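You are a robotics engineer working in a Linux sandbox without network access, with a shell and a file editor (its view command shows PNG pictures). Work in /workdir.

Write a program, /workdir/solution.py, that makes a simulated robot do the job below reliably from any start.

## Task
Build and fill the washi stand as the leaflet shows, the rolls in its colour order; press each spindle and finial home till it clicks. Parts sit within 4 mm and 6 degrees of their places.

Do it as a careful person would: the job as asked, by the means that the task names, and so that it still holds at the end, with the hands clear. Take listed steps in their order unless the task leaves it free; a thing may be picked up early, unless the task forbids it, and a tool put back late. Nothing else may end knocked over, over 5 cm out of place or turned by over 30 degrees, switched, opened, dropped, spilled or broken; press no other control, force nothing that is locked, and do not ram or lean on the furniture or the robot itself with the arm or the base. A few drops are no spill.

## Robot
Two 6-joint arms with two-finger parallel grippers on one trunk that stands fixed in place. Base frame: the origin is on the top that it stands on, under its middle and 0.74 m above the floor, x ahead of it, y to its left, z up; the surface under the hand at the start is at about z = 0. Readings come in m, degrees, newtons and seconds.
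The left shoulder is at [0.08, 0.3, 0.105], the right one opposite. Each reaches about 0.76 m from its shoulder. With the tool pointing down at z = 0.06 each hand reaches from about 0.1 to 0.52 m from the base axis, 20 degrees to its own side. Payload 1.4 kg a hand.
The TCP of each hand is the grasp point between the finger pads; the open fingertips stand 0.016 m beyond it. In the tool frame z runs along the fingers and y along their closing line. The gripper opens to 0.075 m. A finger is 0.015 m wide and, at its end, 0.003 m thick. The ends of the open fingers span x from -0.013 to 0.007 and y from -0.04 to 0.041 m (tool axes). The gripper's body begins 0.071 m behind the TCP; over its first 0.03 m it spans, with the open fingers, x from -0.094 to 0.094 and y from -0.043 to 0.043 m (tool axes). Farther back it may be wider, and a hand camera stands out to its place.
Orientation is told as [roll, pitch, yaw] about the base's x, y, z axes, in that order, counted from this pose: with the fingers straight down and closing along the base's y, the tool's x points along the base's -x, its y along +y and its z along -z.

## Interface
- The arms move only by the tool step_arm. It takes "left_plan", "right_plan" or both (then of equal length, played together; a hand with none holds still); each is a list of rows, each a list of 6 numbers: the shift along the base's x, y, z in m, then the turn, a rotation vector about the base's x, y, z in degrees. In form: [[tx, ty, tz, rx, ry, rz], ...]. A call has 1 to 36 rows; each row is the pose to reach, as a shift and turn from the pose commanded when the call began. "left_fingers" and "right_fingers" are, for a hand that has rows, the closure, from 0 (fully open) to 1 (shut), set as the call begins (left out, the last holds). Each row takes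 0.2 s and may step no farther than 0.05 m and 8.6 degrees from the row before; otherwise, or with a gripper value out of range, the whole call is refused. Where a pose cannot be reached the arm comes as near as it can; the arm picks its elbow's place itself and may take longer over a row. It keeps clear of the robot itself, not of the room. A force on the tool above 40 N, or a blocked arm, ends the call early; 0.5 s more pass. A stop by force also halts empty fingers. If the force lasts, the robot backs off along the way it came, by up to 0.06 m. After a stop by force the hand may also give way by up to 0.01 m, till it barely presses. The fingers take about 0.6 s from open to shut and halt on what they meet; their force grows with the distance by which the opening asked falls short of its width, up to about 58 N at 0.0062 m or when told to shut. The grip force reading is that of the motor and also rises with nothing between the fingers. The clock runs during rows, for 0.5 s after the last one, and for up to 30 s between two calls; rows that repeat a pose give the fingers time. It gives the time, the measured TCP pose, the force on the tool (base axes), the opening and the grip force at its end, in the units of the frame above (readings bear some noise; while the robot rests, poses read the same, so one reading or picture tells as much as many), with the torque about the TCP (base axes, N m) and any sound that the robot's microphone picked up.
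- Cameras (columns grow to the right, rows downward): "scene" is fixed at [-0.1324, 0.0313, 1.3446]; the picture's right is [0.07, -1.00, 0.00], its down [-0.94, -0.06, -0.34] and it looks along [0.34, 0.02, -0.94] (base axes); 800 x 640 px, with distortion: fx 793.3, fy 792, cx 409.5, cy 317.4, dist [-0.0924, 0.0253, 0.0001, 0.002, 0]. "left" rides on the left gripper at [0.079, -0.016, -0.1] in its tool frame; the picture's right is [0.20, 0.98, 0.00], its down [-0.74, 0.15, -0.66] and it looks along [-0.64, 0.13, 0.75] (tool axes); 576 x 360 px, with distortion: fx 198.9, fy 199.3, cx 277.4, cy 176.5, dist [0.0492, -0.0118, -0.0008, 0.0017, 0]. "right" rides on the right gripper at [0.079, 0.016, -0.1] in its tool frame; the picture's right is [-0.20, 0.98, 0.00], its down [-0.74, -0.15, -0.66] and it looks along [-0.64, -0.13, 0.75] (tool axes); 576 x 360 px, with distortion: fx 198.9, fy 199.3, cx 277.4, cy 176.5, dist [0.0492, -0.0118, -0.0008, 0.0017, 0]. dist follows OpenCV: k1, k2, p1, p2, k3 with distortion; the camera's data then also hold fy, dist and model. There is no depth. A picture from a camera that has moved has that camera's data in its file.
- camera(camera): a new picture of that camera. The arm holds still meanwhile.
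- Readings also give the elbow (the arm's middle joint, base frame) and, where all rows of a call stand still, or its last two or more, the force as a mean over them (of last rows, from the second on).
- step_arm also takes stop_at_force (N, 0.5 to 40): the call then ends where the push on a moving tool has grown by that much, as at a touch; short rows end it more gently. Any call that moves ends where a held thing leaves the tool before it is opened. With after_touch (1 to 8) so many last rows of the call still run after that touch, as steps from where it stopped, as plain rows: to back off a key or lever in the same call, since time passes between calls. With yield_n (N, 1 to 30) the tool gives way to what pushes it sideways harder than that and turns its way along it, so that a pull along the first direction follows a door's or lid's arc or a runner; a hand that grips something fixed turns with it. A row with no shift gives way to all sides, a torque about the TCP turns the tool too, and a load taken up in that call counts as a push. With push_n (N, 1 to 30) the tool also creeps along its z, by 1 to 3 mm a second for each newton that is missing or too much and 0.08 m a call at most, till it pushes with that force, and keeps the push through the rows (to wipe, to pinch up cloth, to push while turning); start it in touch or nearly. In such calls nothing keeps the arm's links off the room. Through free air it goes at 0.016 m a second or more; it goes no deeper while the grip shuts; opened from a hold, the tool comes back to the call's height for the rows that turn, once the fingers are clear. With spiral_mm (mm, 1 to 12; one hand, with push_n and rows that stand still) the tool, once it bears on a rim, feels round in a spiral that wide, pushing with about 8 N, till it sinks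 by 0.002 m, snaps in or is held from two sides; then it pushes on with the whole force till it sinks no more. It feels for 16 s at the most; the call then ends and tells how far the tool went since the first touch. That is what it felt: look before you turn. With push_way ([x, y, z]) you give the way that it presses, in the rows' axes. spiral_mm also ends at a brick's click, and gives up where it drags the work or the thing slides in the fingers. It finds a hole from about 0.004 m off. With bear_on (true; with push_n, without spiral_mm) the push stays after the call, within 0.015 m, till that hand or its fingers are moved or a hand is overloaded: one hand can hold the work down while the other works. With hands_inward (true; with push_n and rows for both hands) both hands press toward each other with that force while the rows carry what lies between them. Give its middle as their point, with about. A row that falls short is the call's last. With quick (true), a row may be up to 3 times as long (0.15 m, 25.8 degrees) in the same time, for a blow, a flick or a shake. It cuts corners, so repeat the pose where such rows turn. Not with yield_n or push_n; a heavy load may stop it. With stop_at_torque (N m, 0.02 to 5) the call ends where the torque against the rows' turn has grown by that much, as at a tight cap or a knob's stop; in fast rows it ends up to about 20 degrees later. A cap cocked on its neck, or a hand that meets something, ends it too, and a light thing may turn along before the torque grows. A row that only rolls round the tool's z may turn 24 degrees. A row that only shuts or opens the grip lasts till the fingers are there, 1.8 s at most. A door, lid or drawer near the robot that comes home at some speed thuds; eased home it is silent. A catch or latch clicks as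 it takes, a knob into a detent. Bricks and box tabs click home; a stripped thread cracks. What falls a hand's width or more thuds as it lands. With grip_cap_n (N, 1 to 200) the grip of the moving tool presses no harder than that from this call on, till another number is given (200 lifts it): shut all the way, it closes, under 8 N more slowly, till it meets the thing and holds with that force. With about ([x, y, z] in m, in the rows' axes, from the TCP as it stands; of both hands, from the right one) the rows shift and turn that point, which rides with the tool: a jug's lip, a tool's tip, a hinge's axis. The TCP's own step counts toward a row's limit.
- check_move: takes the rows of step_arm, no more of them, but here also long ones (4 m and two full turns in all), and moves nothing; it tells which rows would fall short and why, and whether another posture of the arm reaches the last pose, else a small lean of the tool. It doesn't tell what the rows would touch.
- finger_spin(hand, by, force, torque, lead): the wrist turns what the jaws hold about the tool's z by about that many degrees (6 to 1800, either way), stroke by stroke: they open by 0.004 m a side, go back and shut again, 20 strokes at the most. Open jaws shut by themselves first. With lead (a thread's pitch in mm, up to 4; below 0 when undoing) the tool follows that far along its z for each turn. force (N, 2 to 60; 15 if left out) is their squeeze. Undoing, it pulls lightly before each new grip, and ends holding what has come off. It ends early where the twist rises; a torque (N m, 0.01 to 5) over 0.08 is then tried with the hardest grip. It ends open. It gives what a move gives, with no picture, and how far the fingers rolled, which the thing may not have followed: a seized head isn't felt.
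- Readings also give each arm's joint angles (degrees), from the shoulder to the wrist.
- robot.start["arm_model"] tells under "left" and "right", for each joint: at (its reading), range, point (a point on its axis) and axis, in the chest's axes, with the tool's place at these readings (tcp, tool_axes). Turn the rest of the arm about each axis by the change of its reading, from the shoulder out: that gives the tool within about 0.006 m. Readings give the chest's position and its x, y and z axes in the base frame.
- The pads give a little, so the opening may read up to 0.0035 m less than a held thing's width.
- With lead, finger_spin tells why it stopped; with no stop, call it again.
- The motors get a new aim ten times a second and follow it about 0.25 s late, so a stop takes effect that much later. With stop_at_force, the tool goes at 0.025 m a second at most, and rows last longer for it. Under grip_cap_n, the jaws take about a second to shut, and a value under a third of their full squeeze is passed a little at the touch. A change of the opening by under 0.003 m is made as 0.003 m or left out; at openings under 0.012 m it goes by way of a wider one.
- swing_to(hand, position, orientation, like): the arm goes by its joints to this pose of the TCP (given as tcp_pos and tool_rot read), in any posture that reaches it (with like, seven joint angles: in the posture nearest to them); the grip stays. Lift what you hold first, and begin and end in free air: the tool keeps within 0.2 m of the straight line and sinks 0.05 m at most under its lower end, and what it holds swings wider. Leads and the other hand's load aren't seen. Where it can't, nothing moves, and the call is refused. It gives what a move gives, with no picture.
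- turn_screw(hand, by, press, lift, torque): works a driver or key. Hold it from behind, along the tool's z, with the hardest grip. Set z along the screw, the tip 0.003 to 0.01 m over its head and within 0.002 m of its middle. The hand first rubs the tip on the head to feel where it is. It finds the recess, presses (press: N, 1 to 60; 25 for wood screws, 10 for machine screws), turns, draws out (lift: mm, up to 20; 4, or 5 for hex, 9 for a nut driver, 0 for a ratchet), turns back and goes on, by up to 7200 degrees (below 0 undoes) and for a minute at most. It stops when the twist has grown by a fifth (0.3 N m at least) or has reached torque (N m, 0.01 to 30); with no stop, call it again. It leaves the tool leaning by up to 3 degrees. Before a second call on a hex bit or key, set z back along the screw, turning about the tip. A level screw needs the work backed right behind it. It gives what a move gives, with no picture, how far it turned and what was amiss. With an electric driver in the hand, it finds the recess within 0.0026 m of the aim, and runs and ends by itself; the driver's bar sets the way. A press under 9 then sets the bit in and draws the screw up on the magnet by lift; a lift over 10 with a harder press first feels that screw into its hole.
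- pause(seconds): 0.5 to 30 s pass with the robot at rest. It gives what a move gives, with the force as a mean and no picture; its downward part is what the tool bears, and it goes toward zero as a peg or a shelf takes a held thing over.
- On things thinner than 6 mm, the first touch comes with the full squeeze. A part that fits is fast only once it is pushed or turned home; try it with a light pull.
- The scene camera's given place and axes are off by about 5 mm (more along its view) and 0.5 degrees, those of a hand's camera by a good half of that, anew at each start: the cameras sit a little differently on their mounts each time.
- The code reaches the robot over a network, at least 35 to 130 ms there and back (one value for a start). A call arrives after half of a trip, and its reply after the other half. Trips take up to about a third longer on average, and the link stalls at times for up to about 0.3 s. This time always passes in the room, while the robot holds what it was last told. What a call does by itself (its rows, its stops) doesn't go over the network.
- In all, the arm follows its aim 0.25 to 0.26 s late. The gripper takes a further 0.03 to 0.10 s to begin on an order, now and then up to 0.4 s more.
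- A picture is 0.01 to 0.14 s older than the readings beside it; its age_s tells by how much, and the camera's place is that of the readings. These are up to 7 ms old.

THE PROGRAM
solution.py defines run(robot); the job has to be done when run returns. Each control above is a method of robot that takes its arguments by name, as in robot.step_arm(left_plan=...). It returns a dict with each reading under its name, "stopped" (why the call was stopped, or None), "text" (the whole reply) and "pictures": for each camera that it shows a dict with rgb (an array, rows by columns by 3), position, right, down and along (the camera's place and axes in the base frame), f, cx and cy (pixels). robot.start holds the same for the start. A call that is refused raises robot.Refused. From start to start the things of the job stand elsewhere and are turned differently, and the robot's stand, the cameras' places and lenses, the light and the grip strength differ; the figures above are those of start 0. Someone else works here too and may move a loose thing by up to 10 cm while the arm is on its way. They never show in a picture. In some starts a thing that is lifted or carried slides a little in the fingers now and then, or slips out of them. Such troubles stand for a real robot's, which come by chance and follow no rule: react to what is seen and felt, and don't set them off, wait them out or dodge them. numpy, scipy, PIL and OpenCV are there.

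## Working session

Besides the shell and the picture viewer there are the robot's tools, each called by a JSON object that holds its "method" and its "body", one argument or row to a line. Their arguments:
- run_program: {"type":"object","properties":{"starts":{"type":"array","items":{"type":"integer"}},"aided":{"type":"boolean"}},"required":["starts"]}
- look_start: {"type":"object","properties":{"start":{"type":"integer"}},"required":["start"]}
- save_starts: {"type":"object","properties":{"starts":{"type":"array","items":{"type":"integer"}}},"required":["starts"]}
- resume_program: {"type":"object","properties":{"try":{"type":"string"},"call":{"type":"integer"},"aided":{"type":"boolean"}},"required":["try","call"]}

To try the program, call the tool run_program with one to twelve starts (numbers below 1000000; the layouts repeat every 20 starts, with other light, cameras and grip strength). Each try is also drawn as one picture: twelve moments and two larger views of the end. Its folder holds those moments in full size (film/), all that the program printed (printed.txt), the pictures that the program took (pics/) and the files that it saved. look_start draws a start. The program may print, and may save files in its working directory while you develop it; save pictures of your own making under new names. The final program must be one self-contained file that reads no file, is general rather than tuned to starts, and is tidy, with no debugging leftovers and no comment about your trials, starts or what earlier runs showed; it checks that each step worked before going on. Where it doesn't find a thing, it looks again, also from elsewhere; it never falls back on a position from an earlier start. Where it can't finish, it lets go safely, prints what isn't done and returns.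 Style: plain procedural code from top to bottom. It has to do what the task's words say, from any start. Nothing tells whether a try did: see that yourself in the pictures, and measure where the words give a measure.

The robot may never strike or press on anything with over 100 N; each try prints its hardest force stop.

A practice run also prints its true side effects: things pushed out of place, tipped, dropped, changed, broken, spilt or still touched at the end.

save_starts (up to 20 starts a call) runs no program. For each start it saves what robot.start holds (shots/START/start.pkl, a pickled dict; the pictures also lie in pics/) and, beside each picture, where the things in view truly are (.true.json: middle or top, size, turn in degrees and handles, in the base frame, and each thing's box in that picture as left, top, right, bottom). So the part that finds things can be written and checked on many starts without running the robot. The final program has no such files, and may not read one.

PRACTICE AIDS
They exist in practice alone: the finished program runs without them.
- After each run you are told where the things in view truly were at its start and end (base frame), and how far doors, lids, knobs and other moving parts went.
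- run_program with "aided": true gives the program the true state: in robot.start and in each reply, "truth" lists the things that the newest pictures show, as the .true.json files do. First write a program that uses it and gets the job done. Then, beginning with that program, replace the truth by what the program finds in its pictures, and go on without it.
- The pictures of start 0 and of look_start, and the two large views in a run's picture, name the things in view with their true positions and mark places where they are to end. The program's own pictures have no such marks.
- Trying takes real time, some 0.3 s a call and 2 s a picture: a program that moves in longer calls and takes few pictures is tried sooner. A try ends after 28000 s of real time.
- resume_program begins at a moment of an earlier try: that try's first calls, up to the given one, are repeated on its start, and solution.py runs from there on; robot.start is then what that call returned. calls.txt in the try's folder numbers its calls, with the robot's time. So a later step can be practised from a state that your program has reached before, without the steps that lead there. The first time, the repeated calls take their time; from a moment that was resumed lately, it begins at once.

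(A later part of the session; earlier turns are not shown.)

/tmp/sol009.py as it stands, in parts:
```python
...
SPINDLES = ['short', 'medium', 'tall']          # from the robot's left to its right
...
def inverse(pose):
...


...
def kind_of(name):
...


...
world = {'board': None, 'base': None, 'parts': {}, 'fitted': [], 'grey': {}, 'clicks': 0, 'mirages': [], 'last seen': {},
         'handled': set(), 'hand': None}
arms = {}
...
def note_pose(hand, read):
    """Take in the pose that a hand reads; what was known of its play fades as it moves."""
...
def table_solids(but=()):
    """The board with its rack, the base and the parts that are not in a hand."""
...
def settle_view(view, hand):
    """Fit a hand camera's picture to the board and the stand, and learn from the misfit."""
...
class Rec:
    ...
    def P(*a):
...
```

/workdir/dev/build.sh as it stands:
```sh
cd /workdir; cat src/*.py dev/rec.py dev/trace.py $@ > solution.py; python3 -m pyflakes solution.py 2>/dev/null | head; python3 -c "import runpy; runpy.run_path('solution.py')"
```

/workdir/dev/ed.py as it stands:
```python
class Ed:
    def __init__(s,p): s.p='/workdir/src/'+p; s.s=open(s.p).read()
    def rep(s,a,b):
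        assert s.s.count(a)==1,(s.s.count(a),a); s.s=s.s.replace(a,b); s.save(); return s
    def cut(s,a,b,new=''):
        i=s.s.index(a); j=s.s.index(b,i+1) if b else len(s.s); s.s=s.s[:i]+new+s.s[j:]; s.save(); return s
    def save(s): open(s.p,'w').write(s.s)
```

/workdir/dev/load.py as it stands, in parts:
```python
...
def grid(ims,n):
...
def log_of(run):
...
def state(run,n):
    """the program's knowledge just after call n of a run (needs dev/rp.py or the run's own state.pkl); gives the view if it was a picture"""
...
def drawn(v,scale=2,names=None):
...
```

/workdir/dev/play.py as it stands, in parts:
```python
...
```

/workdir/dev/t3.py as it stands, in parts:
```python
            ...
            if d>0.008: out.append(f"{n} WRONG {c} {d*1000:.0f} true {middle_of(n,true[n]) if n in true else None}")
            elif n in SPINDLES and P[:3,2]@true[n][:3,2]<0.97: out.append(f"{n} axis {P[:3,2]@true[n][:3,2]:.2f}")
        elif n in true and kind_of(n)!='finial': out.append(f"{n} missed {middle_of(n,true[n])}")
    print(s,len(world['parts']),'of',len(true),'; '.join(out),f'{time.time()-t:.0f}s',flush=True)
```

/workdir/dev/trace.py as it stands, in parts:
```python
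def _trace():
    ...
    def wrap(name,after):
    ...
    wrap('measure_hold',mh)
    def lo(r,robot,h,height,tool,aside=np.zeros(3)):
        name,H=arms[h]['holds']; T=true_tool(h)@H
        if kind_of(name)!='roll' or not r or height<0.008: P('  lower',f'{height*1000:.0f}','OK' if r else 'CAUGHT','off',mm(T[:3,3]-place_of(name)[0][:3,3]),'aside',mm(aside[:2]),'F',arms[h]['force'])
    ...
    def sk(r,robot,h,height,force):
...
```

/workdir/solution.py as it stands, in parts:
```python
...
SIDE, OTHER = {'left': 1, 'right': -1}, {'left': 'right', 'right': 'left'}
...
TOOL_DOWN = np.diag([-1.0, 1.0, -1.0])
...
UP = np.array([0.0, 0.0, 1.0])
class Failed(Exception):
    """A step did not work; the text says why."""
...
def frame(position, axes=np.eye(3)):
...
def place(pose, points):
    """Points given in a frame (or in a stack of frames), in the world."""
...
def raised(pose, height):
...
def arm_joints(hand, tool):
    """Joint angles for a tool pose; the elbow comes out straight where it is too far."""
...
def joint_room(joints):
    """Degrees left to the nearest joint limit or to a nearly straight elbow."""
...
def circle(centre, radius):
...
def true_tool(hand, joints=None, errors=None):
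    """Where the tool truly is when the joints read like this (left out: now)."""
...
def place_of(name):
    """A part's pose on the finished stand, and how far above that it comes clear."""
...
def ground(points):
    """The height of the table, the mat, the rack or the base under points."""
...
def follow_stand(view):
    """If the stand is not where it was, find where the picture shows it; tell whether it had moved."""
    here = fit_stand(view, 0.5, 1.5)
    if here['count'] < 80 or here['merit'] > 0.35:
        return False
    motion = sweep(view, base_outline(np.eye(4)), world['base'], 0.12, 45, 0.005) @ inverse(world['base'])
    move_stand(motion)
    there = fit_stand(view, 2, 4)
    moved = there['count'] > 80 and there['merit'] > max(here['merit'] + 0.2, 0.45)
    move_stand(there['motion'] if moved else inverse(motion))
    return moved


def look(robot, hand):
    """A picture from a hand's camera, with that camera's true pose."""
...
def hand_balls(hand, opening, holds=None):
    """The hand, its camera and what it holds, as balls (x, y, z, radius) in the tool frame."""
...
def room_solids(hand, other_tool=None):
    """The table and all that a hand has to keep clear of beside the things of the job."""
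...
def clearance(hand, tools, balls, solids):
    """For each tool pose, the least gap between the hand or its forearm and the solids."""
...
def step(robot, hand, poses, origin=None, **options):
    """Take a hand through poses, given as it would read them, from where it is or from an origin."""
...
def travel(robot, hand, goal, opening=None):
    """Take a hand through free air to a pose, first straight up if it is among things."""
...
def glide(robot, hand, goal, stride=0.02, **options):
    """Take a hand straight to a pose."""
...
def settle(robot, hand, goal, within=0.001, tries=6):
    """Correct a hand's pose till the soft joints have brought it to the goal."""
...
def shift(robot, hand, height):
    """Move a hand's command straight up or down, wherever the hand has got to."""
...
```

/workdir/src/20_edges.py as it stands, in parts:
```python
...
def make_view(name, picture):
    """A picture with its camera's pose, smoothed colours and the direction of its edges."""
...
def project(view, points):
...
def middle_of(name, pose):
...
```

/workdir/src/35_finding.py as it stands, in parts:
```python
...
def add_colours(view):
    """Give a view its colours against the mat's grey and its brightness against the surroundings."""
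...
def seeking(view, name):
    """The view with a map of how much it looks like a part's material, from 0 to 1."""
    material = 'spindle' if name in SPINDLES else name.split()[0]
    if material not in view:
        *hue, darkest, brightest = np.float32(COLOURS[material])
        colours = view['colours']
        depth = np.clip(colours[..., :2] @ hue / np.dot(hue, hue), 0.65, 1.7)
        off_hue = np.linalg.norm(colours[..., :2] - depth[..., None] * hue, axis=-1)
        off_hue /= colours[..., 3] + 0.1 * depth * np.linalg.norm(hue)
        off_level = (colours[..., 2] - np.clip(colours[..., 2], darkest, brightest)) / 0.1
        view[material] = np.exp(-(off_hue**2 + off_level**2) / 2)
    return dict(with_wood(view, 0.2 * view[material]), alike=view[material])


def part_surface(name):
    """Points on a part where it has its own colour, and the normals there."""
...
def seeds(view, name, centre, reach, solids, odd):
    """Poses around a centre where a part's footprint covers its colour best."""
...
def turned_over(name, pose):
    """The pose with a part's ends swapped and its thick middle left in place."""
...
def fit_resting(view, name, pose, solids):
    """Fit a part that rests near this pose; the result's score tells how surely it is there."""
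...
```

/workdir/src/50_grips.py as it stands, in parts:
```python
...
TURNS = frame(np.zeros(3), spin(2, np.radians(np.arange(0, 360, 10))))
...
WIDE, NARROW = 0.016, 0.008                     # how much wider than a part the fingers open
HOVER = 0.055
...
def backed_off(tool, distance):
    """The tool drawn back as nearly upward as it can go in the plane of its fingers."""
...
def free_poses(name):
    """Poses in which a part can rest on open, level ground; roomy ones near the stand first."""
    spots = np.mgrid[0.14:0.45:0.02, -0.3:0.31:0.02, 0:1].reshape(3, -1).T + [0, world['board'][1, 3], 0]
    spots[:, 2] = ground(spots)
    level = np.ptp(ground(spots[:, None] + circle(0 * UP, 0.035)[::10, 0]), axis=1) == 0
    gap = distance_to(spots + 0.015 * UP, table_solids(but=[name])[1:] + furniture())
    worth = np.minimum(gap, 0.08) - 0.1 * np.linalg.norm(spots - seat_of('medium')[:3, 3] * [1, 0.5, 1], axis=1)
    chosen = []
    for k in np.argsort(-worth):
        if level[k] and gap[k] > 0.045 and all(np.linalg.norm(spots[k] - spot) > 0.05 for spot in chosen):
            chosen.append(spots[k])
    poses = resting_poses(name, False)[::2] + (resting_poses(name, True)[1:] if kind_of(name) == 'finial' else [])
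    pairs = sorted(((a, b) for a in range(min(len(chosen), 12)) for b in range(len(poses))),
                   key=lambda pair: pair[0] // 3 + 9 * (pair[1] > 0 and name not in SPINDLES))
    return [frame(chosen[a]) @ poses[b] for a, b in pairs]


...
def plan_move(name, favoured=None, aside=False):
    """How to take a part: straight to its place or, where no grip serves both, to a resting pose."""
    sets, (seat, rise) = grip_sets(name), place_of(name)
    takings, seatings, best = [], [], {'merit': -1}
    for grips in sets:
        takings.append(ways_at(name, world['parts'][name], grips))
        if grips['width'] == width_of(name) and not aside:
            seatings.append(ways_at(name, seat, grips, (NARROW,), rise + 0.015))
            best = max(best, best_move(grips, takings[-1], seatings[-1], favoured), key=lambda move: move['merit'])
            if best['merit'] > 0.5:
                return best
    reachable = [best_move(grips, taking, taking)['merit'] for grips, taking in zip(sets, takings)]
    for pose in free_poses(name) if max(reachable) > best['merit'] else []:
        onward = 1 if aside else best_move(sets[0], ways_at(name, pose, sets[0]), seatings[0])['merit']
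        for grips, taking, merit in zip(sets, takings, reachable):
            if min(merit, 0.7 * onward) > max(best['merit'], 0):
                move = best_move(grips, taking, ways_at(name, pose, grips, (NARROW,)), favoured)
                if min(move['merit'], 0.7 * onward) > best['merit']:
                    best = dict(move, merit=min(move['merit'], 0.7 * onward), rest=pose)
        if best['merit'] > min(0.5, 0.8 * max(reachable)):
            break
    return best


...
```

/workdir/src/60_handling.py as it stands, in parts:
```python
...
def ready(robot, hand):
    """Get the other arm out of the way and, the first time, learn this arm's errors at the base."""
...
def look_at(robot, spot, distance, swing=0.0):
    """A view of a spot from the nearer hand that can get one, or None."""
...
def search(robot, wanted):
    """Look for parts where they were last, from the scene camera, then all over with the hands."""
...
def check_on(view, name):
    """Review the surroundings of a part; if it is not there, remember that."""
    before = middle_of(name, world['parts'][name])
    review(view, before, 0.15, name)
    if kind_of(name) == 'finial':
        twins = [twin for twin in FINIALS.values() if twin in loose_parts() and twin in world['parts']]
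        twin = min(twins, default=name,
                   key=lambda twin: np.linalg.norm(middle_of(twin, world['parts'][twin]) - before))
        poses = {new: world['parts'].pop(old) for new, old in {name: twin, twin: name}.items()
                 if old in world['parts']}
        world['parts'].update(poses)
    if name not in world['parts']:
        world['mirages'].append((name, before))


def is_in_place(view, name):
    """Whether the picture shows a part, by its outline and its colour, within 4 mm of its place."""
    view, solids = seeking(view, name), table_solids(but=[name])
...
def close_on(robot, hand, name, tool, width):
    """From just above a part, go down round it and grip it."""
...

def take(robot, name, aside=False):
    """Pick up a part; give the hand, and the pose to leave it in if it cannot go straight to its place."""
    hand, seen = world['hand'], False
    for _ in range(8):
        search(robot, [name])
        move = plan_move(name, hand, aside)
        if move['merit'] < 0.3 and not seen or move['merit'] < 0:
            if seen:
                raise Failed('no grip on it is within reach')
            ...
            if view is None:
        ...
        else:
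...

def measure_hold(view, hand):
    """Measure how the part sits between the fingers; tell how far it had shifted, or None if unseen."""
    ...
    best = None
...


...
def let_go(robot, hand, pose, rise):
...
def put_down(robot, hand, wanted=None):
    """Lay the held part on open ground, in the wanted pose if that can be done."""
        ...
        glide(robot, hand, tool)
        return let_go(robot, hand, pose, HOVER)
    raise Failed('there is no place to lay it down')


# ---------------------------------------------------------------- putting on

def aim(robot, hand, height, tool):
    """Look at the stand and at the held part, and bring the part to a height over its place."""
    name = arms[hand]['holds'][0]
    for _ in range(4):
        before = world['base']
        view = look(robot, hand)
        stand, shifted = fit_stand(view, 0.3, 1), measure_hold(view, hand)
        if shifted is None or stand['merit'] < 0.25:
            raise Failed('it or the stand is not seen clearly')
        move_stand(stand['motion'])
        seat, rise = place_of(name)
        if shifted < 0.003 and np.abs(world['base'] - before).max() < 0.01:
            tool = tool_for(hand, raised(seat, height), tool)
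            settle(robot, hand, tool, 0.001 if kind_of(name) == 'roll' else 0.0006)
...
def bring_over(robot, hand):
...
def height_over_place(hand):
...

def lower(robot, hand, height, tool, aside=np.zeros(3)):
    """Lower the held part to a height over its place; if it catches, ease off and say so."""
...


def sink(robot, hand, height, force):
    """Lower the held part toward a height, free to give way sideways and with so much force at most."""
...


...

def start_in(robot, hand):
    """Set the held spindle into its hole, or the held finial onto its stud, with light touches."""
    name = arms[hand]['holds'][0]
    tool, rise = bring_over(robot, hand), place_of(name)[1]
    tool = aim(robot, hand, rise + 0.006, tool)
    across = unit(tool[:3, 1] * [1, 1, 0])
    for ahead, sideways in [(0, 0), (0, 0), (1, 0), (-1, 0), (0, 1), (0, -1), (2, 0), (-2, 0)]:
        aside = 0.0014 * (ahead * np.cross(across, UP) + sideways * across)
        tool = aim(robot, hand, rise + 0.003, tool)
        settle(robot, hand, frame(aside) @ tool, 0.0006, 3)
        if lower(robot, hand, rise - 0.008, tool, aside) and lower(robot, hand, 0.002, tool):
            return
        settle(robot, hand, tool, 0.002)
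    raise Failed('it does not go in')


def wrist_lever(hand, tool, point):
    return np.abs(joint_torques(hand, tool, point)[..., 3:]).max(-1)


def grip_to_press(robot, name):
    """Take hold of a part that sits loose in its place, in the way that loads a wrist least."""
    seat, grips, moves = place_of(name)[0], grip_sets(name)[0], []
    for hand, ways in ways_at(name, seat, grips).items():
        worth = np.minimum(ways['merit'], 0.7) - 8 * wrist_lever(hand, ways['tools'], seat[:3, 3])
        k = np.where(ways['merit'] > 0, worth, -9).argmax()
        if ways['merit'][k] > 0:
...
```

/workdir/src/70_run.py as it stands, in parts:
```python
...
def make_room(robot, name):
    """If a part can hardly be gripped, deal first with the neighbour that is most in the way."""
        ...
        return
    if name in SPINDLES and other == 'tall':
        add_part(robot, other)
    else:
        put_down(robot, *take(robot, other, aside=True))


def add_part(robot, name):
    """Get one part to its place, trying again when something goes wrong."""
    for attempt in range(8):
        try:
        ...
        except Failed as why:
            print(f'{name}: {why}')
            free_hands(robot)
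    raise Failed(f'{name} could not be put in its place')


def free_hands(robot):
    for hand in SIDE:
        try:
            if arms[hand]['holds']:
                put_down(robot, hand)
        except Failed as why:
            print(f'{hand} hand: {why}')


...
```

View /workdir/v/a.png

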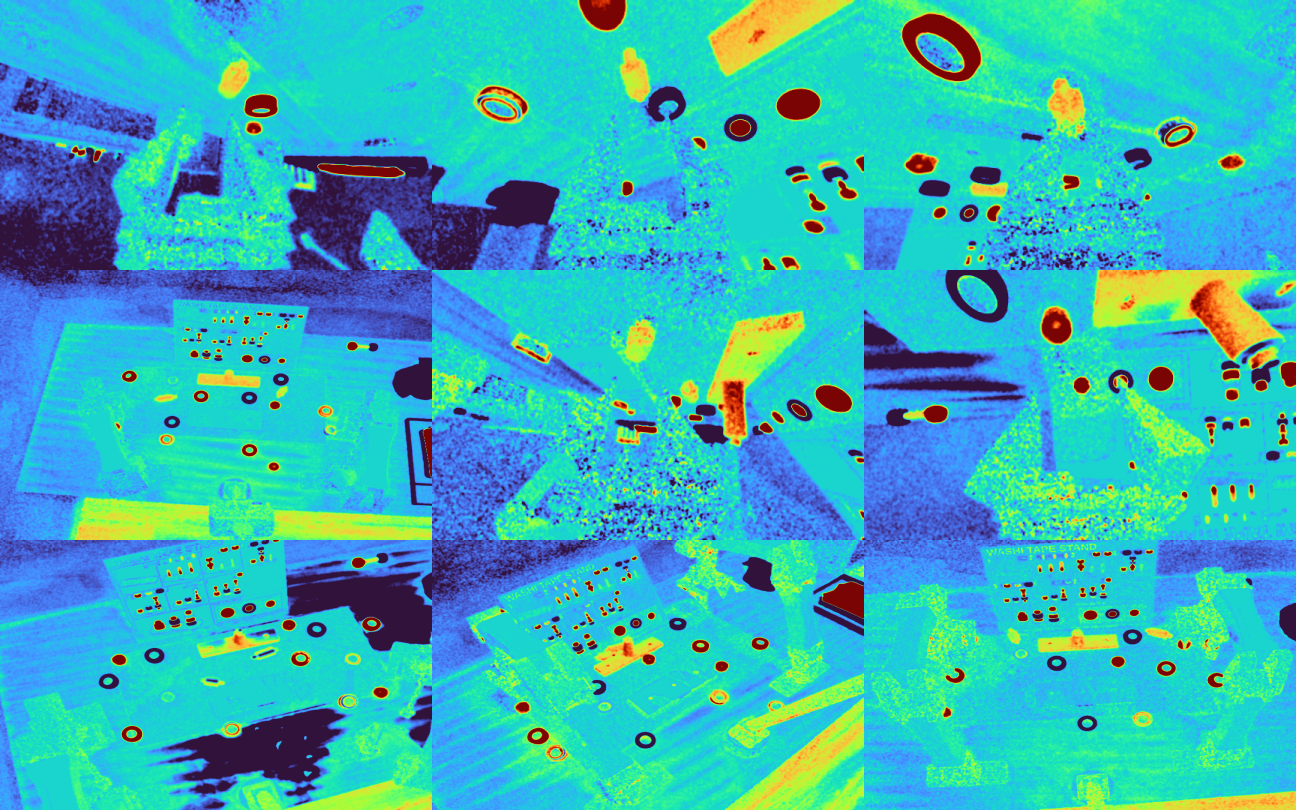

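```bash
cd /workdir; export OMP_NUM_THREADS=1 OPENBLAS_NUM_THREADS=1; cat > /tmp/e.py <<'E'
exec(open('/workdir/dev/ed.py').read())
e=Ed('35_finding.py')
e.rep("""        view[material] = np.exp(-(off_hue**2 + off_level**2) / 2)
""","""        view[material] = np.exp(-(off_hue**2 + off_level**2) / 2)
        if name in SPINDLES:                    # beech is redder than the table, unless overexposed
            redness = cv2.GaussianBlur(colours[..., 0] + 0.5 * colours[..., 1], (0, 0), 0.8)
            view[material] *= np.clip(np.maximum(redness / 0.04, (view['image'][..., 0] - 235) / 15), 0, 1)
""")
s=open('/workdir/dev/t3.py').read()
s=s.replace("            elif n in SPINDLES and P[:3,2]@true[n][:3,2]<0.97: out.append(f\"{n} axis {P[:3,2]@true[n][:3,2]:.2f}\")\n","            elif n in SPINDLES[:2]: r=fit_resting(seeking(v,n),n,world['parts'][n],table_solids([n])); out.append(f\"{n[0]} {r['merit']:.2f}/{r['colour']:.2f} {np.degrees(np.arctan2(P[1,2],P[0,2])):.0f}\")\n").replace("kind_of(n)!='finial'","n in SPINDLES")
open('/workdir/dev/t3.py','w').write(s)
E
python3 /tmp/e.py; (python3 dev/t3.py 0 1 2 3 4 5 6 7 8 9 > /tmp/o1 &  python3 dev/t3.py 10 11 12 13 14 15 16 17 18 19 > /tmp/o2; wait); cat /tmp/o1 /tmp/o2; cat > /tmp/a.py <<'E'
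exec(open('/workdir/dev/load.py').read())
state('009_start0',34)
L=log_of('009_start0'); view=make_view('left',L[35][2]['pictures']['left']); note_pose('left',view['camera']@inverse(arms['left']['given'])); settle_view(view,'left'); add_colours(view)
c=middle_of('short',world['parts'].pop('short')); print(c)
n='short'; vv=seeking(view,n); solids=table_solids()
poses=seeds(vv,n,c,0.15,solids,False)
poses+=[turned_over(n,p) for p in poses]
for p in poses:
    r=fit_resting(vv,n,p,solids); print(n,middle_of(n,r['pose'])*1000,r['pose'][:3,2],f"score {r['score']:.1f} merit {r['merit']:.2f} col {r['colour']:.2f} n {r['count']}")
E
python3 /tmp/a.py
```

```text
0 14 of 16 s 0.80/0.93 -27; m 0.75/0.97 106 9s
1 14 of 16 short WRONG [0.48 0.01 0.02] 40 true [0.47 0.05 0.02]; medium missed [0.47 0.   0.02]; black WRONG [0.06 0.33 0.01] 477 true [ 0.02 -0.14  0.01] 11s
2 12 of 16 s 0.74/0.89 -147; m 0.80/0.95 93 9s
3 13 of 16 s 0.72/0.92 173; m 0.83/0.97 50 11s
4 11 of 15 short missed [ 0.41 -0.26  0.02]; m 0.81/0.97 -17 8s
5 15 of 16 s 0.76/0.92 -0; m 0.78/0.97 -125 9s
6 13 of 15 s 0.78/0.95 -13; m 0.79/0.97 -93 9s
7 12 of 16 short WRONG [0.47 0.05 0.02] 96 true [0.38 0.1  0.02]; m 0.78/0.93 -133 8s
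8 15 of 16 s 0.77/0.98 139; m 0.63/0.98 95 9s
9 15 of 16 s 0.75/0.98 -120; m 0.75/0.94 -76 11s
10 15 of 15 s 0.76/0.89 175; m 0.80/0.97 -76 11s
11 11 of 16 short missed [ 0.45 -0.32  0.02]; m 0.77/0.98 48 9s
12 14 of 16 s 0.80/0.97 75; m 0.79/0.98 -63 8s
13 15 of 16 s 0.76/0.88 -115; m 0.61/0.96 61 11s
14 11 of 16 s 0.74/0.90 -161; m 0.76/0.98 66 8s
15 12 of 16 short missed [0.44 0.09 0.02]; m 0.83/0.95 -59 13s
16 13 of 16 short missed [ 0.46 -0.06  0.02]; m 0.76/0.90 178 15s
17 12 of 16 s 0.69/0.72 61; medium missed [ 0.42 -0.15  0.02] 8s
18 13 of 16 s 0.54/0.87 -117; m 0.77/0.94 102 10s
19 12 of 15 short missed [ 0.52 -0.08  0.02]; medium missed [ 0.49 -0.27  0.02] 10s
[0.16 0.07 0.01]
short [173.81  44.9   12.88] [-0.86 -0.51 -0.01] score 26.1 merit 0.76 col 0.87 n 65
short [122.04 -74.98  12.66] [-0.19 -0.98 -0.  ] score -0.0 merit 0.08 col 0.38 n 27
short [172.85  44.47  12.99] [ 0.87  0.5  -0.  ] score 27.8 merit 0.79 col 0.86 n 66
short [118.4  -80.08  12.71] [ 0.32  0.95 -0.  ] score -0.0 merit -0.04 col 0.47 n 27
```

```bash
cd /workdir; cat > /tmp/e.py <<'E'
exec(open('/workdir/dev/ed.py').read())
e=Ed('60_handling.py')
e.cut("def take(","def measure_hold",'''def locate(robot, name):
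    """Find a part and make sure of it, and of what lies around it, from straight above."""
    for _ in range(5):
        search(robot, [name])
        view = look_at(robot, middle_of(name, world['parts'][name]), 0.1)
        if view is None:
            world['mirages'].append((name, middle_of(name, world['parts'].pop(name))))
        elif check_on(view, name):
            return
    raise Failed('it could not be made out from close by')


def take(robot, name, aside=False):
    """Pick up a located part; give the hand, and the pose to leave it in unless it goes to its place."""
    move = plan_move(name, world['hand'], aside)
    if move['merit'] < 0:
        raise Failed('no grip on it is within reach')
    hand = world['hand'] = move['hand']
    ready(robot, hand)
    travel(robot, hand, backed_off(move['tool'], 0.045), move['opening'])
    view = look(robot, hand)
    found = fit_resting(seeking(view, name), name, world['parts'][name], table_solids(but=[name]))
    if found['score'] < 3 or np.linalg.norm(found['step'][3:]) > 0.008:
        check_on(view, name)
        raise Failed('it is not where it was')
    world['parts'][name] = found['pose']
    close_on(robot, hand, name, found['motion'] @ move['tool'], move['width'])
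    glide(robot, hand, raised(true_tool(hand), HOVER))
    return hand, move['rest']


''')
e.rep('''    """Review the surroundings of a part; if it is not there, remember that."""''','''    """Review the surroundings of a part and tell whether it lies about where it was thought to."""''')
e.rep('''        world['mirages'].append((name, before))


def is_in''','''        world['mirages'].append((name, before))
    return name in world['parts'] and np.linalg.norm(middle_of(name, world['parts'][name]) - before) < 0.03


def is_in''')
e.cut("def lower(","def sink(")
e.cut("def start_in(","def wrist_lever",'''def start_in(robot, hand):
    """Set the held spindle into its hole, or the held finial onto its stud, with light touches."""
    name = arms[hand]['holds'][0]
    tool, rise = bring_over(robot, hand), place_of(name)[1]
    tool = aim(robot, hand, rise + 0.008, tool)
    for _ in range(4):
        tool = aim(robot, hand, rise + 0.003, tool)
        sink(robot, hand, rise - 0.006, 0)
        for radius in (0.002, 0.0035, 0.005):
            if height_over_place(hand) > rise - 0.004:
                feel_round(robot, hand, radius)
        if height_over_place(hand) < rise - 0.003 and sink(robot, hand, 0.002, 4) < 0.0035:
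            return
        shift(robot, hand, 0.012)
        settle(robot, hand, tool, 0.002)
    raise Failed('it does not go in')


def feel_round(robot, hand, radius):
    """Move the hand's command once round a level circle."""
    angles = np.linspace(0, 2.2 * np.pi, 13)
    shifts = radius * np.column_stack([np.cos(angles), np.sin(angles), 0 * angles])
    step(robot, hand, frame(np.vstack([shifts, np.zeros((2, 3))])) @ arms[hand]['read'])


''')
e.rep("""        return let_go(robot, hand, pose, HOVER)
    raise Failed('there is no place to lay it down')
""","""        return let_go(robot, hand, pose, HOVER)
    put_down_anyhow(robot, hand)


def put_down_anyhow(robot, hand):
    \"\"\"Let go of the held part just over open ground, however it sits in the fingers.\"\"\"
    name, held = arms[hand]['holds']
    balls = hand_balls(hand, arms[hand]['opening'] + WIDE, arms[hand]['holds'])
    for pose in free_poses(name):
        tools = frame(pose[:3, 3]) @ TURNS @ frame(0 * UP, TOOL_DOWN)
        tools = raised(tools, ground(pose[:3, 3]) + 0.003 - place(tools[0], balls[:, :3])[:, 2].min())
        gap = clearance(hand, tools, balls, table_solids() + room_solids(hand))
        room = joint_room(arm_joints(hand, tools)) * (gap > 0.001)
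        if room.max() > 10:
            travel(robot, hand, raised(tools[room.argmax()], 0.03))
            settle(robot, hand, tools[room.argmax()], 0.002, 3)
            return let_go(robot, hand, true_tool(hand) @ held, HOVER)
    raise Failed('there is no place to lay it down')
""")
e=Ed('50_grips.py')
e.rep("            if best['merit'] > 0.5:","            if best['merit'] > 0.4:")
e.s=e.s.replace("0.7 * onward","0.5 * onward"); e.save()
e.rep("if best['merit'] > min(0.5, 0.8 * max(reachable)):","if best['merit'] > min(0.35, 0.8 * max(reachable)):")
e.rep("    worth = np.minimum(gap, 0.08) - 0.1 *","    worth = np.minimum(gap, 0.08) + 4 * spots[:, 2] - 0.1 *")
e=Ed('70_run.py')
e.rep("""            search(robot, [name])
            if attempt or name in SPINDLES[:2]:
                make_room(robot, name)
""","""            free_hands(robot)
            locate(robot, name)
            if (attempt or name in SPINDLES[:2]) and make_room(robot, name):
                continue
""")
e.rep("""            print(f'{name}: {why}')
            free_hands(robot)
""","""            print(f'{name}: {why}')
""")
e.rep("for attempt in range(8):","for attempt in range(12):")
e.rep("""        return
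    if name in SPINDLES and other == 'tall':
        add_part(robot, other)
    else:
        put_down(robot, *take(robot, other, aside=True))
""","""        return False
    if name in SPINDLES and other == 'tall':
        add_part(robot, other)
    else:
        locate(robot, other)
        put_down(robot, *take(robot, other, aside=True))
    return True
""")
e.cut("def free_hands","def run",'''def free_hands(robot):
    for hand in SIDE:
        if arms[hand]['holds']:
            put_down(robot, hand)


''')
s=open('/workdir/dev/trace.py').read()
i=s.index("    def lo(r,robot"); j=s.index("    def sk(")
s=s[:i]+"    wrap('feel_round',lambda r,robot,h,rad:P('  feel',rad,'off',mm((true_tool(h)@arms[h]['holds'][1])[:3,3]-place_of(arms[h]['holds'][0])[0][:3,3])))\n"+s[j:]
open('/workdir/dev/trace.py','w').write(s)
E
python3 /tmp/e.py; bash dev/build.sh; cp solution.py /tmp/sol010.py
```

```text
(no output)
```

{"method": "run_program", "body": {
  "starts": [0,17]
}}

```text
start 0: the program ran to its end; ended at 788 s after 516 calls; force stops 0; side effects: none; picture: runs/010_start0/film.png
truly, at the start (base frame, m): pink washi roll middle [0.393, 0.138, 0.015], turned 109.0 degrees; red washi roll middle [0.471, 0.395, 0.013], turned 11.0 degrees; orange washi roll middle [0.357, -0.281, 0.015], turned 11.0 degrees; yellow washi roll middle [0.27, 0.222, 0.015], turned 132.0 degrees; green washi roll middle [0.494, -0.128, 0.015], turned -5.0 degrees; teal washi roll middle [0.398, -0.024, 0.015], turned -98.0 degrees; blue washi roll middle [0.196, 0.231, 0.012], turned -16.0 degrees; purple washi roll middle [0.171, -0.037, 0.008], turned -93.0 degrees; black washi roll middle [0.273, -0.295, 0.013], turned 31.0 degrees; white washi roll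 middle [0.459, 0.241, 0.015], turned -8.0 degrees; short beech spindle middle [0.433, -0.133, 0.02], turned -89.0 degrees; walnut finial middle [0.237, 0.409, 0.012], turned -144.0 degrees; medium beech spindle middle [0.375, 0.254, 0.02], turned -164.0 degrees; walnut finial middle [0.109, -0.116, 0.012], turned 28.0 degrees; tall beech spindle middle [0.475, 0.05, 0.06], turned 90.0 degrees; walnut finial middle [0.37, -0.111, 0.019], turned 83.0 degrees
truly, at the end (base frame, m): pink washi roll middle [0.294, 0.128, 0.037], turned -110.0 degrees; red washi roll middle [0.295, 0.129, 0.052], turned -58.0 degrees; orange washi roll middle [0.295, 0.048, 0.037], turned 71.0 degrees; yellow washi roll middle [0.295, 0.051, 0.052], turned 103.0 degrees; green washi roll middle [0.294, 0.049, 0.067], turned 34.0 degrees; teal washi roll middle [0.294, -0.028, 0.037], turned 141.0 degrees; blue washi roll middle [0.294, -0.027, 0.052], turned -64.0 degrees; purple washi roll middle [0.295, -0.029, 0.067], turned 114.0 degrees; black washi roll middle [0.294, -0.029, 0.082], turned 153.0 degrees; white washi roll middle [0.294, -0.027, 0.097], turned 76.0 degrees; walnut finial middle [0.295, -0.028, 0.12], turned 89.0 degrees; walnut finial middle [0.295, 0.05, 0.09], turned -154.0 degrees; tall beech spindle middle [0.295, -0.028, 0.066], turned 71.0 degrees; walnut finial middle [0.295, 0.128, 0.075], turned 103.0 degrees; marble base middle [0.295, 0.05, 0.018], turned -90.0 degrees; folded red t-shirt middle [0.2, -0.687, 0.035], turned -89.0 degrees
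[43] short: something is under the fingers
[515] The stand is built and filled.

start 17: the program ran to its end; ended at 775 s after 505 calls; force stops 0; side effects: none; picture: runs/010_start17/film.png
truly, at the start (base frame, m): pink washi roll middle [0.374, -0.235, 0.015], turned 87.0 degrees; red washi roll middle [0.258, 0.237, 0.015], turned -8.0 degrees; orange washi roll middle [0.203, -0.299, 0.013], turned 165.0 degrees; yellow washi roll middle [0.441, 0.254, 0.012], turned -32.0 degrees; green washi roll middle [0.461, -0.313, 0.015], turned -41.0 degrees; teal washi roll middle [0.493, 0.122, 0.015], turned 43.0 degrees; blue washi roll middle [0.205, 0.003, 0.013], turned 24.0 degrees; purple washi roll middle [0.441, -0.468, 0.008], turned -24.0 degrees; black washi roll middle [0.332, -0.363, 0.015], turned 169.0 degrees; white washi roll middle [0.345, 0.124, 0.015], turned -72.0 degrees; short beech spindle middle [0.363, 0.004, 0.02], turned 148.0 degrees; walnut finial middle [0.506, 0.213, 0.019], turned 118.0 degrees; medium beech spindle middle [0.417, -0.152, 0.02], turned -172.0 degrees; walnut finial middle [0.205, -0.389, 0.017], turned -84.0 degrees; tall beech spindle middle [0.475, -0.1, 0.06], turned 90.0 degrees; walnut finial middle [0.498, -0.248, 0.019], turned 168.0 degrees
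truly, at the end (base frame, m): pink washi roll middle [0.295, -0.023, 0.037], turned -83.0 degrees; red washi roll middle [0.295, -0.021, 0.052], turned 32.0 degrees; orange washi roll middle [0.297, -0.101, 0.037], turned -3.0 degrees; yellow washi roll middle [0.295, -0.099, 0.052], turned -12.0 degrees; green washi roll middle [0.295, -0.099, 0.067], turned 150.0 degrees; teal washi roll middle [0.295, -0.177, 0.037], turned -6.0 degrees; blue washi roll middle [0.296, -0.178, 0.052], turned 60.0 degrees; purple washi roll middle [0.296, -0.179, 0.067], turned -100.0 degrees; black washi roll middle [0.297, -0.178, 0.082], turned -142.0 degrees; white washi roll middle [0.297, -0.179, 0.097], turned -93.0 degrees; short beech spindle middle [0.296, -0.022, 0.044], turned 59.0 degrees; walnut finial middle [0.296, -0.022, 0.075], turned -142.0 degrees; medium beech spindle middle [0.296, -0.1, 0.051], turned 173.0 degrees; walnut finial middle [0.296, -0.178, 0.12], turned -75.0 degrees; tall beech spindle middle [0.296, -0.178, 0.066], turned 91.0 degrees; walnut finial middle [0.296, -0.1, 0.09], turned -162.0 degrees
[137] pink: it is not where it was
[459] finial 3: it does not go in
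[504] The stand is built and filled.
```

```bash
cd /workdir; f(){ grep -v -e "look" -e "spot" -e "refit" $1 | cut -c1-140; }; f runs/010_start0/trace.txt | awk '/plan short|plan medium|plan tall|plan finial/{p=1} /plan pink/{p=0} p' | grep -v hold; echo; f runs/010_start17/trace.txt | awk '/plan finial 3/{p=1} p' | head -60
```

```text
[13]  plan short 0.39 right at [ 420.4 -136.3   19.9] ax [0.88, -0.48, 0.0] lean 120 w25 o41 RELAY
[20]   gripped short 0.0238 off [ 0.2 -0.   0.8]
[29]  plan short 0.78 left at [ 260.5 -150.5   19.9] ax [0.87, 0.5, 0.0] lean 60 w25 o41 
[43] !! short: something is under the fingers
[46]  plan short 0.78 left at [ 260.4 -150.4   19.9] ax [0.86, 0.52, 0.0] lean 60 w25 o41 
[56]   gripped short 0.0241 off [-0.1  0.6 -1.3]
[68]   sink 9 short 4.0 off [ 1.   0.3 13. ] F [-0.2  0.9  1. ]
[69]   feel 0.002 off [ 0.6 -0.   9.1]
[70]   sink 2 short 1.8 off [ 0.8 -0.4  3.8] F [ 0.8 -1.   0.6]
[74]    in place short True 121 m0.77 [ 0.7 -0.3  0.9] c0.98
[80]   gripped short 0.0241 off [ 0.3  0.5 -0.2]
[82]   HEARD snap None ['add_part', 'press']
[83]   press True lever 0.003 h 0.3 F [-2.6 -1.1 10.3] after [-1.5  0.6  0.5]
[86]    in place short True 123 m0.79 [0.1 0.2 0.3] c0.97
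[86] DONE short t 25
[88]  plan medium 0.92 left at [365.6 250.8  19.9] ax [-0.25, 0.97, 0.0] lean 50 w25 o41 
[94]   gripped medium 0.0241 off [-0.1 -0.6 -0.9]
[103]   sink 9 short 3.7 off [ 0.5 -1.2 12.7] F [0.9 0.  0.8]
[104]   feel 0.002 off [ 1.1 -1.4  8.3]
[106]   sink 2 short 1.1 off [ 0.5 -1.1  3.1] F [1.4 0.8 0.8]
[111]    in place medium True 130 m0.83 [ 0.4 -0.1  0.8] c0.97
[117]   gripped medium 0.0241 off [ 0.1 -0.3  0.3]
[120]   HEARD snap None ['add_part', 'press']
[121]   press True lever 0.004 h 0.0 F [ 0.3 -1.9 16.4] after [ 0.1 -1.4  0. ]
[124]    in place medium True 129 m0.85 [ 0.2 -0.2 -0.1] c0.98
[124] DONE medium t 29
[126]  plan tall 1.04 left at [464.7  45.1  60.1] ax [0.0, -0.0, 1.0] lean 35 w25 o41 
[133]   gripped tall 0.0241 off [ 0.1 -0.2  0.3]
[146]   sink 9 short 4.2 off [ 0.  -1.7 13.2] F [ 0.6 -0.6  0.7]
[147]   feel 0.002 off [ 0.7 -1.9 12.1]
[148]   feel 0.0035 off [ 0.8 -1.6 11.4]
[149]   feel 0.005 off [ 0.3 -1.8 11.6]
[151]   sink 2 short 1.0 off [-0.5 -2.5  3. ] F [-0.3  0.7  2.2]
[156]    in place tall True 148 m0.86 [ 0.3 -0.   0.7] c0.99
[162]   gripped tall 0.0241 off [ 1.2 -0.6  0.2]
[165]   HEARD snap None ['add_part', 'press']
[166]   press True lever 0.005 h 0.8 F [-0.7 -1.2 16.3] after [0.1 0.1 0.3]
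[169]    in place tall True 151 m0.85 [0.  0.  0.1] c0.99
[169] DONE tall t 33
[378]  plan finial 1 0.96 left at [ 357.4 -113.3   18.5] ax [-0.0, -0.0, 1.0] lean -25 w34 o50 
[385]   gripped finial 1 0.0338 off [-0.2  1.   0.8]
[401]   sink 4 short 6.7 off [ 1.  -0.9 10.7] F [ 0.9 -0.1  3.4]
[402]   feel 0.002 off [ 0.5 -2.1 10.6]
[403]   feel 0.0035 off [ 1.  -3.3 10.4]
[404]   feel 0.005 off [ 1.5 -3.4 10.4]
[414]   sink 4 short 6.9 off [ 1.8 -1.7 10.9] F [0.8 2.4 3.9]
[415]   feel 0.002 off [ 2.1 -2.2 10.7]
[416]   feel 0.0035 off [ 2.6 -4.2 10.5]
[417]   feel 0.005 off [ 2.5 -4.8 10.5]
[425]   sink 4 short 6.8 off [ 0.8 -1.9 10.8] F [2.7 0.1 3.3]
[426]   feel 0.002 off [ 1.  -2.  10.6]
[427]   feel 0.0035 off [ 0.9 -3.3 10.4]
[428]   feel 0.005 off [ 1.4 -4.  10.3]
[434]   sink 4 short 1.6 off [-0.6 -1.2  5.6] F [-0.8 -0.8  1.1]
[435]   sink 2 short 0.2 off [-0.5 -1.4  2.2] F [ 0.6 -0.7  1.1]
[439]    in place finial 1 True 62 m0.86 [-1.2  0.7 -0.7] c0.91
[443]   gripped finial 1 0.0324 off [-0.2  0.6 -1.1]
[446]   HEARD snap None ['add_part', 'press']
[447]   press True lever 0.004 h 0.7 F [-0.6  0.8 18.6] after [ 1.3 -1.3  3.5]
[450]    in place finial 1 True 62 m0.88 [-1.4  0.9 -1.1] c0.91
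[450] DONE finial 1 t 60
[453]  plan finial 2 1.03 left at [  93.9 -113.5   11.6] ax [0.0, -0.0, 1.0] lean -5 w34 o50 
[461]   gripped finial 2 0.0331 off [-0.4  1.5 -1. ]
[473]   sink 4 short 3.8 off [ 0.5 -1.   7.8] F [ 0.8 -1.7  3.3]
[474]   feel 0.002 off [ 0.8 -0.8  7.8]
[475]   feel 0.0035 off [-0.4 -1.9  5.2]
[476]   sink 2 short 0.7 off [-0.3 -2.   2.7] F [ 0.8 -1.7  0.6]
[479]   HEARD snap None ['add_part', 'press']
[480]   press True lever 0.053 h -1.7 F [-3.3  1.7 13.8] after [-1.4  0.6 -1.5]
[483]    in place finial 2 True 60 m0.87 [0.8 0.1 0.6] c0.86
[483] DONE finial 2 t 62
[485]  plan finial 3 1.01 left at [228.9 406.9  18.3] ax [-0.0, 0.0, 1.0] lean 15 w34 o50 
[492]   gripped finial 3 0.0319 off [-0.   0.4  1. ]
[508]   sink 4 short 1.1 off [-0.3 -0.2  5.1] F [ 0.5 -1.8  1.1]
[510]   sink 2 short 1.9 off [-0.3 -0.1  3.9] F [ 0.8 -0.1  2.8]
[511]   HEARD snap None ['add_part', 'press']
[512]   press True lever 0.016 h 2.5 F [-2.8  3.9  7. ] after [0.7 0.1 3.7]
[515]    in place finial 3 True 60 m0.88 [-1.4  1.4 -1.2] c0.93
[515] DONE finial 3 t 65
[515] !! The stand is built and filled.

[408]  plan finial 3 1.02 right at [ 195.9 -384.5   16.7] ax [-0.31, -0.01, 0.95] lean 10 w34 o50 
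[415]   gripped finial 3 0.0339 off [-0.6 -0.5  0.2]
[418]    hold 45 m0.80/0.79 s0.98 shift 1.6
[425]    hold 44 m0.83/0.82 s0.98 shift 0.3
[428]   sink 4 short 6.3 off [ 0.1  0.6 10.3] F [0.8 0.5 6. ]
[429]   feel 0.002 off [-0.1  0.9 10.4]
[430]   feel 0.0035 off [-0.4  1.3 10.5]
[431]   feel 0.005 off [-0.4  1.3 10.6]
[434]    hold 46 m0.82/0.35 s0.85 shift 0.3
[437]   sink 4 short 6.6 off [ 0.4  0.1 10.6] F [1.  1.4 4.4]
[438]   feel 0.002 off [ 0.2  0.6 10.6]
[439]   feel 0.0035 off [-0.   0.6 10.7]
[440]   feel 0.005 off [ 0.2  0.4 10.6]
[442]    hold 46 m0.81/0.67 s0.93 shift 0.4
[446]   sink 4 short 6.7 off [ 0.6 -0.1 10.7] F [0.7 0.3 5.3]
[447]   feel 0.002 off [ 0.7 -0.1 10.7]
[448]   feel 0.0035 off [ 0.4  0.4 10.7]
[449]   feel 0.005 off [-0.3  1.  10.5]
[452]    hold 47 m0.80/0.56 s0.94 shift 0.2
[454]   sink 4 short 7.0 off [-0.7  0.4 11. ] F [0.7 1.  5.2]
[455]   feel 0.002 off [-0.6  0.5 11.1]
[456]   feel 0.0035 off [-0.6  1.  10.8]
[457]   feel 0.005 off [-0.6  1.  10.7]
[459] !! finial 3: it does not go in
[461]    hold 44 m0.84/0.84 s0.86 shift 0.4
[468]  plan finial 3 0.96 right at [301.9 103.4  18.6] ax [-0.0, -0.0, 1.0] lean -25 w34 o50 
[476]   gripped finial 3 0.0336 off [-0.2  0.3  0.2]
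[479]    hold 49 m0.82/0.82 s0.84 shift 3.1
[481]    hold 49 m0.81/0.81 s0.73 shift 0.8
[483]    hold 47 m0.84/0.82 s0.79 shift 0.7
[485]   sink 4 short 5.9 off [-0.1  0.4  9.9] F [-1.6  1.6  4.8]
[486]   feel 0.002 off [ 0.2 -0.1  9.6]
[487]   feel 0.0035 off [-0.3  0.2  9. ]
[488]   feel 0.005 off [-0.6  1.4  2.2]
[489]   sink 2 short 0.2 off [-0.6  1.4  2.2] F [1.7 0.8 1.2]
[493]    in place finial 3 True 62 m0.97 [-0.5 -0.5  0.6] c0.91
[497]   gripped finial 3 0.0326 off [ 0.7  0.1 -0.3]
[500]   HEARD snap None ['add_part', 'press']
[501]   press True lever 0.005 h 0.5 F [ 0.1 -0.5 17.3] after [-0.4  0.3  2. ]
[504]    in place finial 3 True 62 m0.97 [-0.8 -0.6  0.6] c0.92
[504] DONE finial 3 t 66
[504] !! The stand is built and filled.
```

View /workdir/runs/010_start0/film.png

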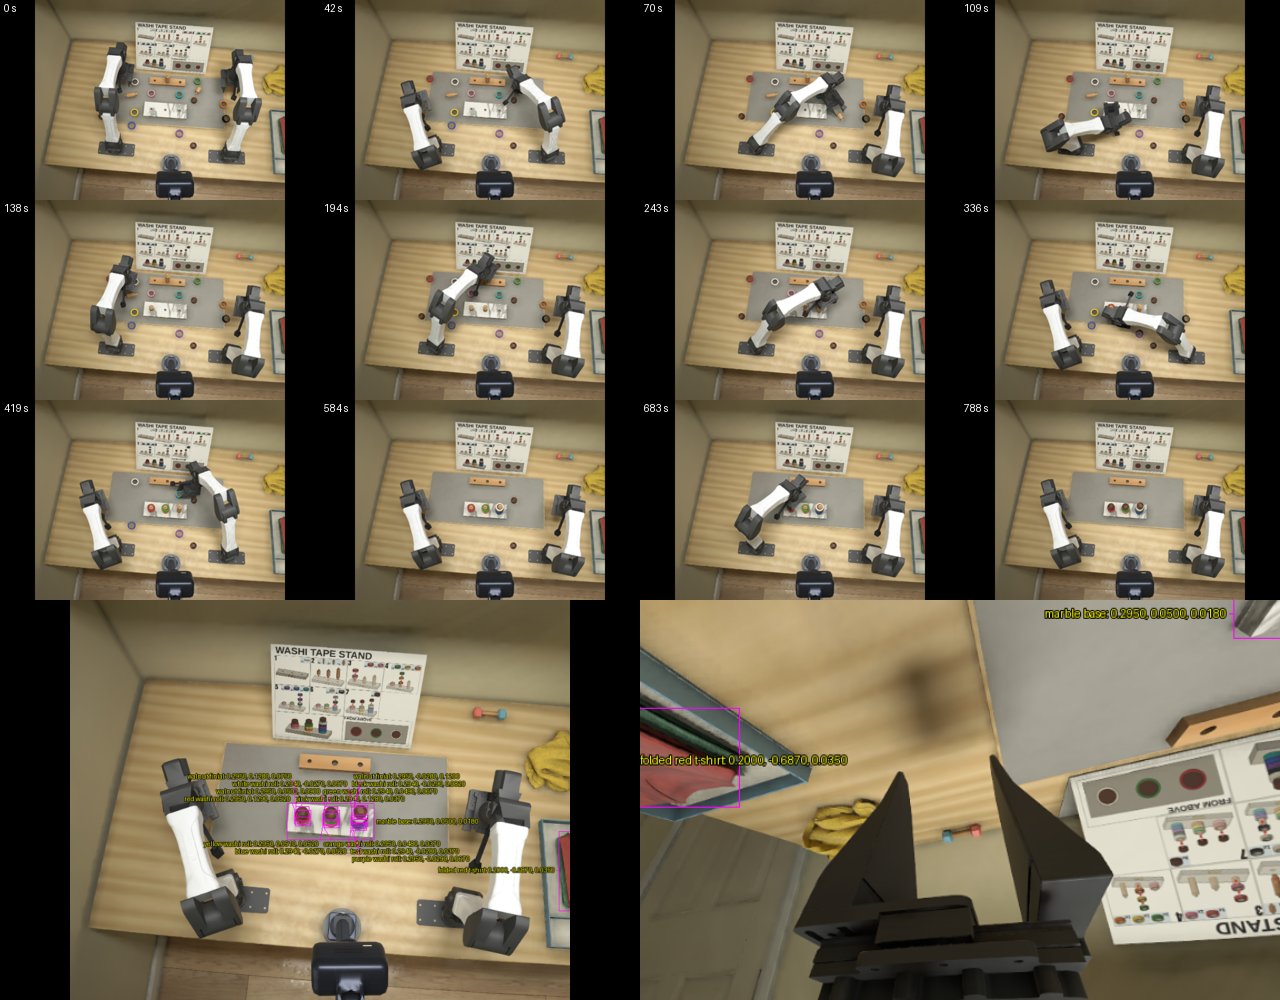

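```bash
cd /workdir; export OMP_NUM_THREADS=1 OPENBLAS_NUM_THREADS=1; (python3 dev/rp.py /tmp/sol010.py 010_start17 600 &  python3 dev/rp.py /tmp/sol010.py 010_start0 600; wait); awk '/plan finial 1/{p=1} p' runs/010_start0/trace.txt | grep -e hold -e "in place" | cut -c1-60 | tr '\n' ' '; awk '/plan finial 1/{p=1} p' runs/010_start17/trace.txt | grep -e sink -e feel -e "plan" -e "in place"| cut -c1-100 | head -24
```

```text
None
None
[388]    hold 51 m0.86/0.86 s0.92 shift 2.7 [395]    hold 50 m0.86/0.86 s0.94 shift 1.0 [407]    hold 50 m0.81/0.63 s0.82 shift 0.3 [420]    hold 49 m0.90/0.87 s0.84 shift 0.5 [430]    hold 50 m0.86/0.87 s0.94 shift 0.5 [439]    in place finial 1 True 62 m0.86 [-1.2  0.7 -0.7] c0 [450]    in place finial 1 True 62 m0.88 [-1.4  0.9 -1.1] c0 [464]    hold 43 m0.92/0.78 s0.47 shift 0.5 [467]    hold 43 m0.93/0.89 s0.44 shift 0.7 [483]    in place finial 2 True 60 m0.87 [0.8 0.1 0.6] c0.86 [495]    hold 39 m0.52/0.41 s0.54 shift 1.1 [499]    hold 42 m0.57/0.76 s0.57 shift 7.2 [502]    hold 41 m0.67/0.67 s0.90 shift 0.1 [515]    in place finial 3 True 60 m0.88 [-1.4  1.4 -1.2] c0 [336]  plan finial 1 1.02 left at [500.9 217.2  18.7] ax [-0.0, 0.0, 1.0] lean -10 w34 o50 
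[357]   sink 4 short 9.3 off [ 1.3 -0.4 13.3] F [ 0.5 -2.6  5.2]
[358]   feel 0.002 off [ 1.4 -0.4 13.4]
[359]   feel 0.0035 off [ 1.9 -0.2 13.2]
[360]   feel 0.005 off [ 1.9 -0.9 13.3]
[366]   sink 4 short 8.2 off [ 1.   0.3 12.2] F [ 0.1 -2.   3.6]
[367]   feel 0.002 off [ 1.   0.3 12.4]
[368]   feel 0.0035 off [ 1.7  0.3 12.7]
[369]   feel 0.005 off [2.4 0.1 4.4]
[372]   sink 2 short 1.5 off [ 1.2 -0.3  3.5] F [-0.2  0.3  4.4]
[377]    in place finial 1 True 63 m0.83 [ 0.5 -0.1 -0.3] c0.89
[380]  plan finial 2 1.03 right at [ 490.6 -242.7   18.7] ax [-0.0, 0.0, 1.0] lean -5 w34 o50 
[399]   sink 4 short 1.2 off [0.1 0.9 5.2] F [0.4 0.1 0.9]
[400]   sink 2 short 0.2 off [0.3 0.9 2.2] F [-0.1  1.   1.7]
[406]    in place finial 2 True 60 m0.75 [-0.1  0.5  0.3] c0.63
[408]  plan finial 3 1.02 right at [ 195.9 -384.5   16.7] ax [-0.31, -0.01, 0.95] lean 10 w34 o50 
[428]   sink 4 short 6.3 off [ 0.1  0.6 10.3] F [0.8 0.5 6. ]
[429]   feel 0.002 off [-0.1  0.9 10.4]
[430]   feel 0.0035 off [-0.4  1.3 10.5]
[431]   feel 0.005 off [-0.4  1.3 10.6]
[437]   sink 4 short 6.6 off [ 0.4  0.1 10.6] F [1.  1.4 4.4]
[438]   feel 0.002 off [ 0.2  0.6 10.6]
[439]   feel 0.0035 off [-0.   0.6 10.7]
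[440]   feel 0.005 off [ 0.2  0.4 10.6]
```

```bash
cd /workdir; export OMP_NUM_THREADS=1 OPENBLAS_NUM_THREADS=1; cat > /tmp/a.py <<'E'
exec(open('/workdir/dev/load.py').read())
ims=[]
for r,n in [('010_start0',395),('010_start0',467),('010_start0',495),('010_start0',502),('010_start17',425),('010_start17',483),('010_start0',450),('010_start0',515)]:
    v=state(r,n); a=arms[v['name']]
    if a['holds']: P=v['tool']@a['holds'][1]
    else:
        nm='finial 1' if n==450 else 'finial 3'; P=world['parts'][nm]
    v['image']=(v['image']/255)**0.7*255
    k=4 if a['holds'] else 6
    im=drawn(v,k); c=project(v,P[:3,3]+0.008*UP)*k
    x,y=int(c[0]),int(c[1]); ims.append(np.pad(im,((200,200),(200,200),(0,0)))[y+200-170:y+200+150,x+200-160:x+200+160])
cv2.imwrite('/workdir/v/a.png',grid(ims,4))
E
python3 /tmp/a.py
```

```text
(no output)
```

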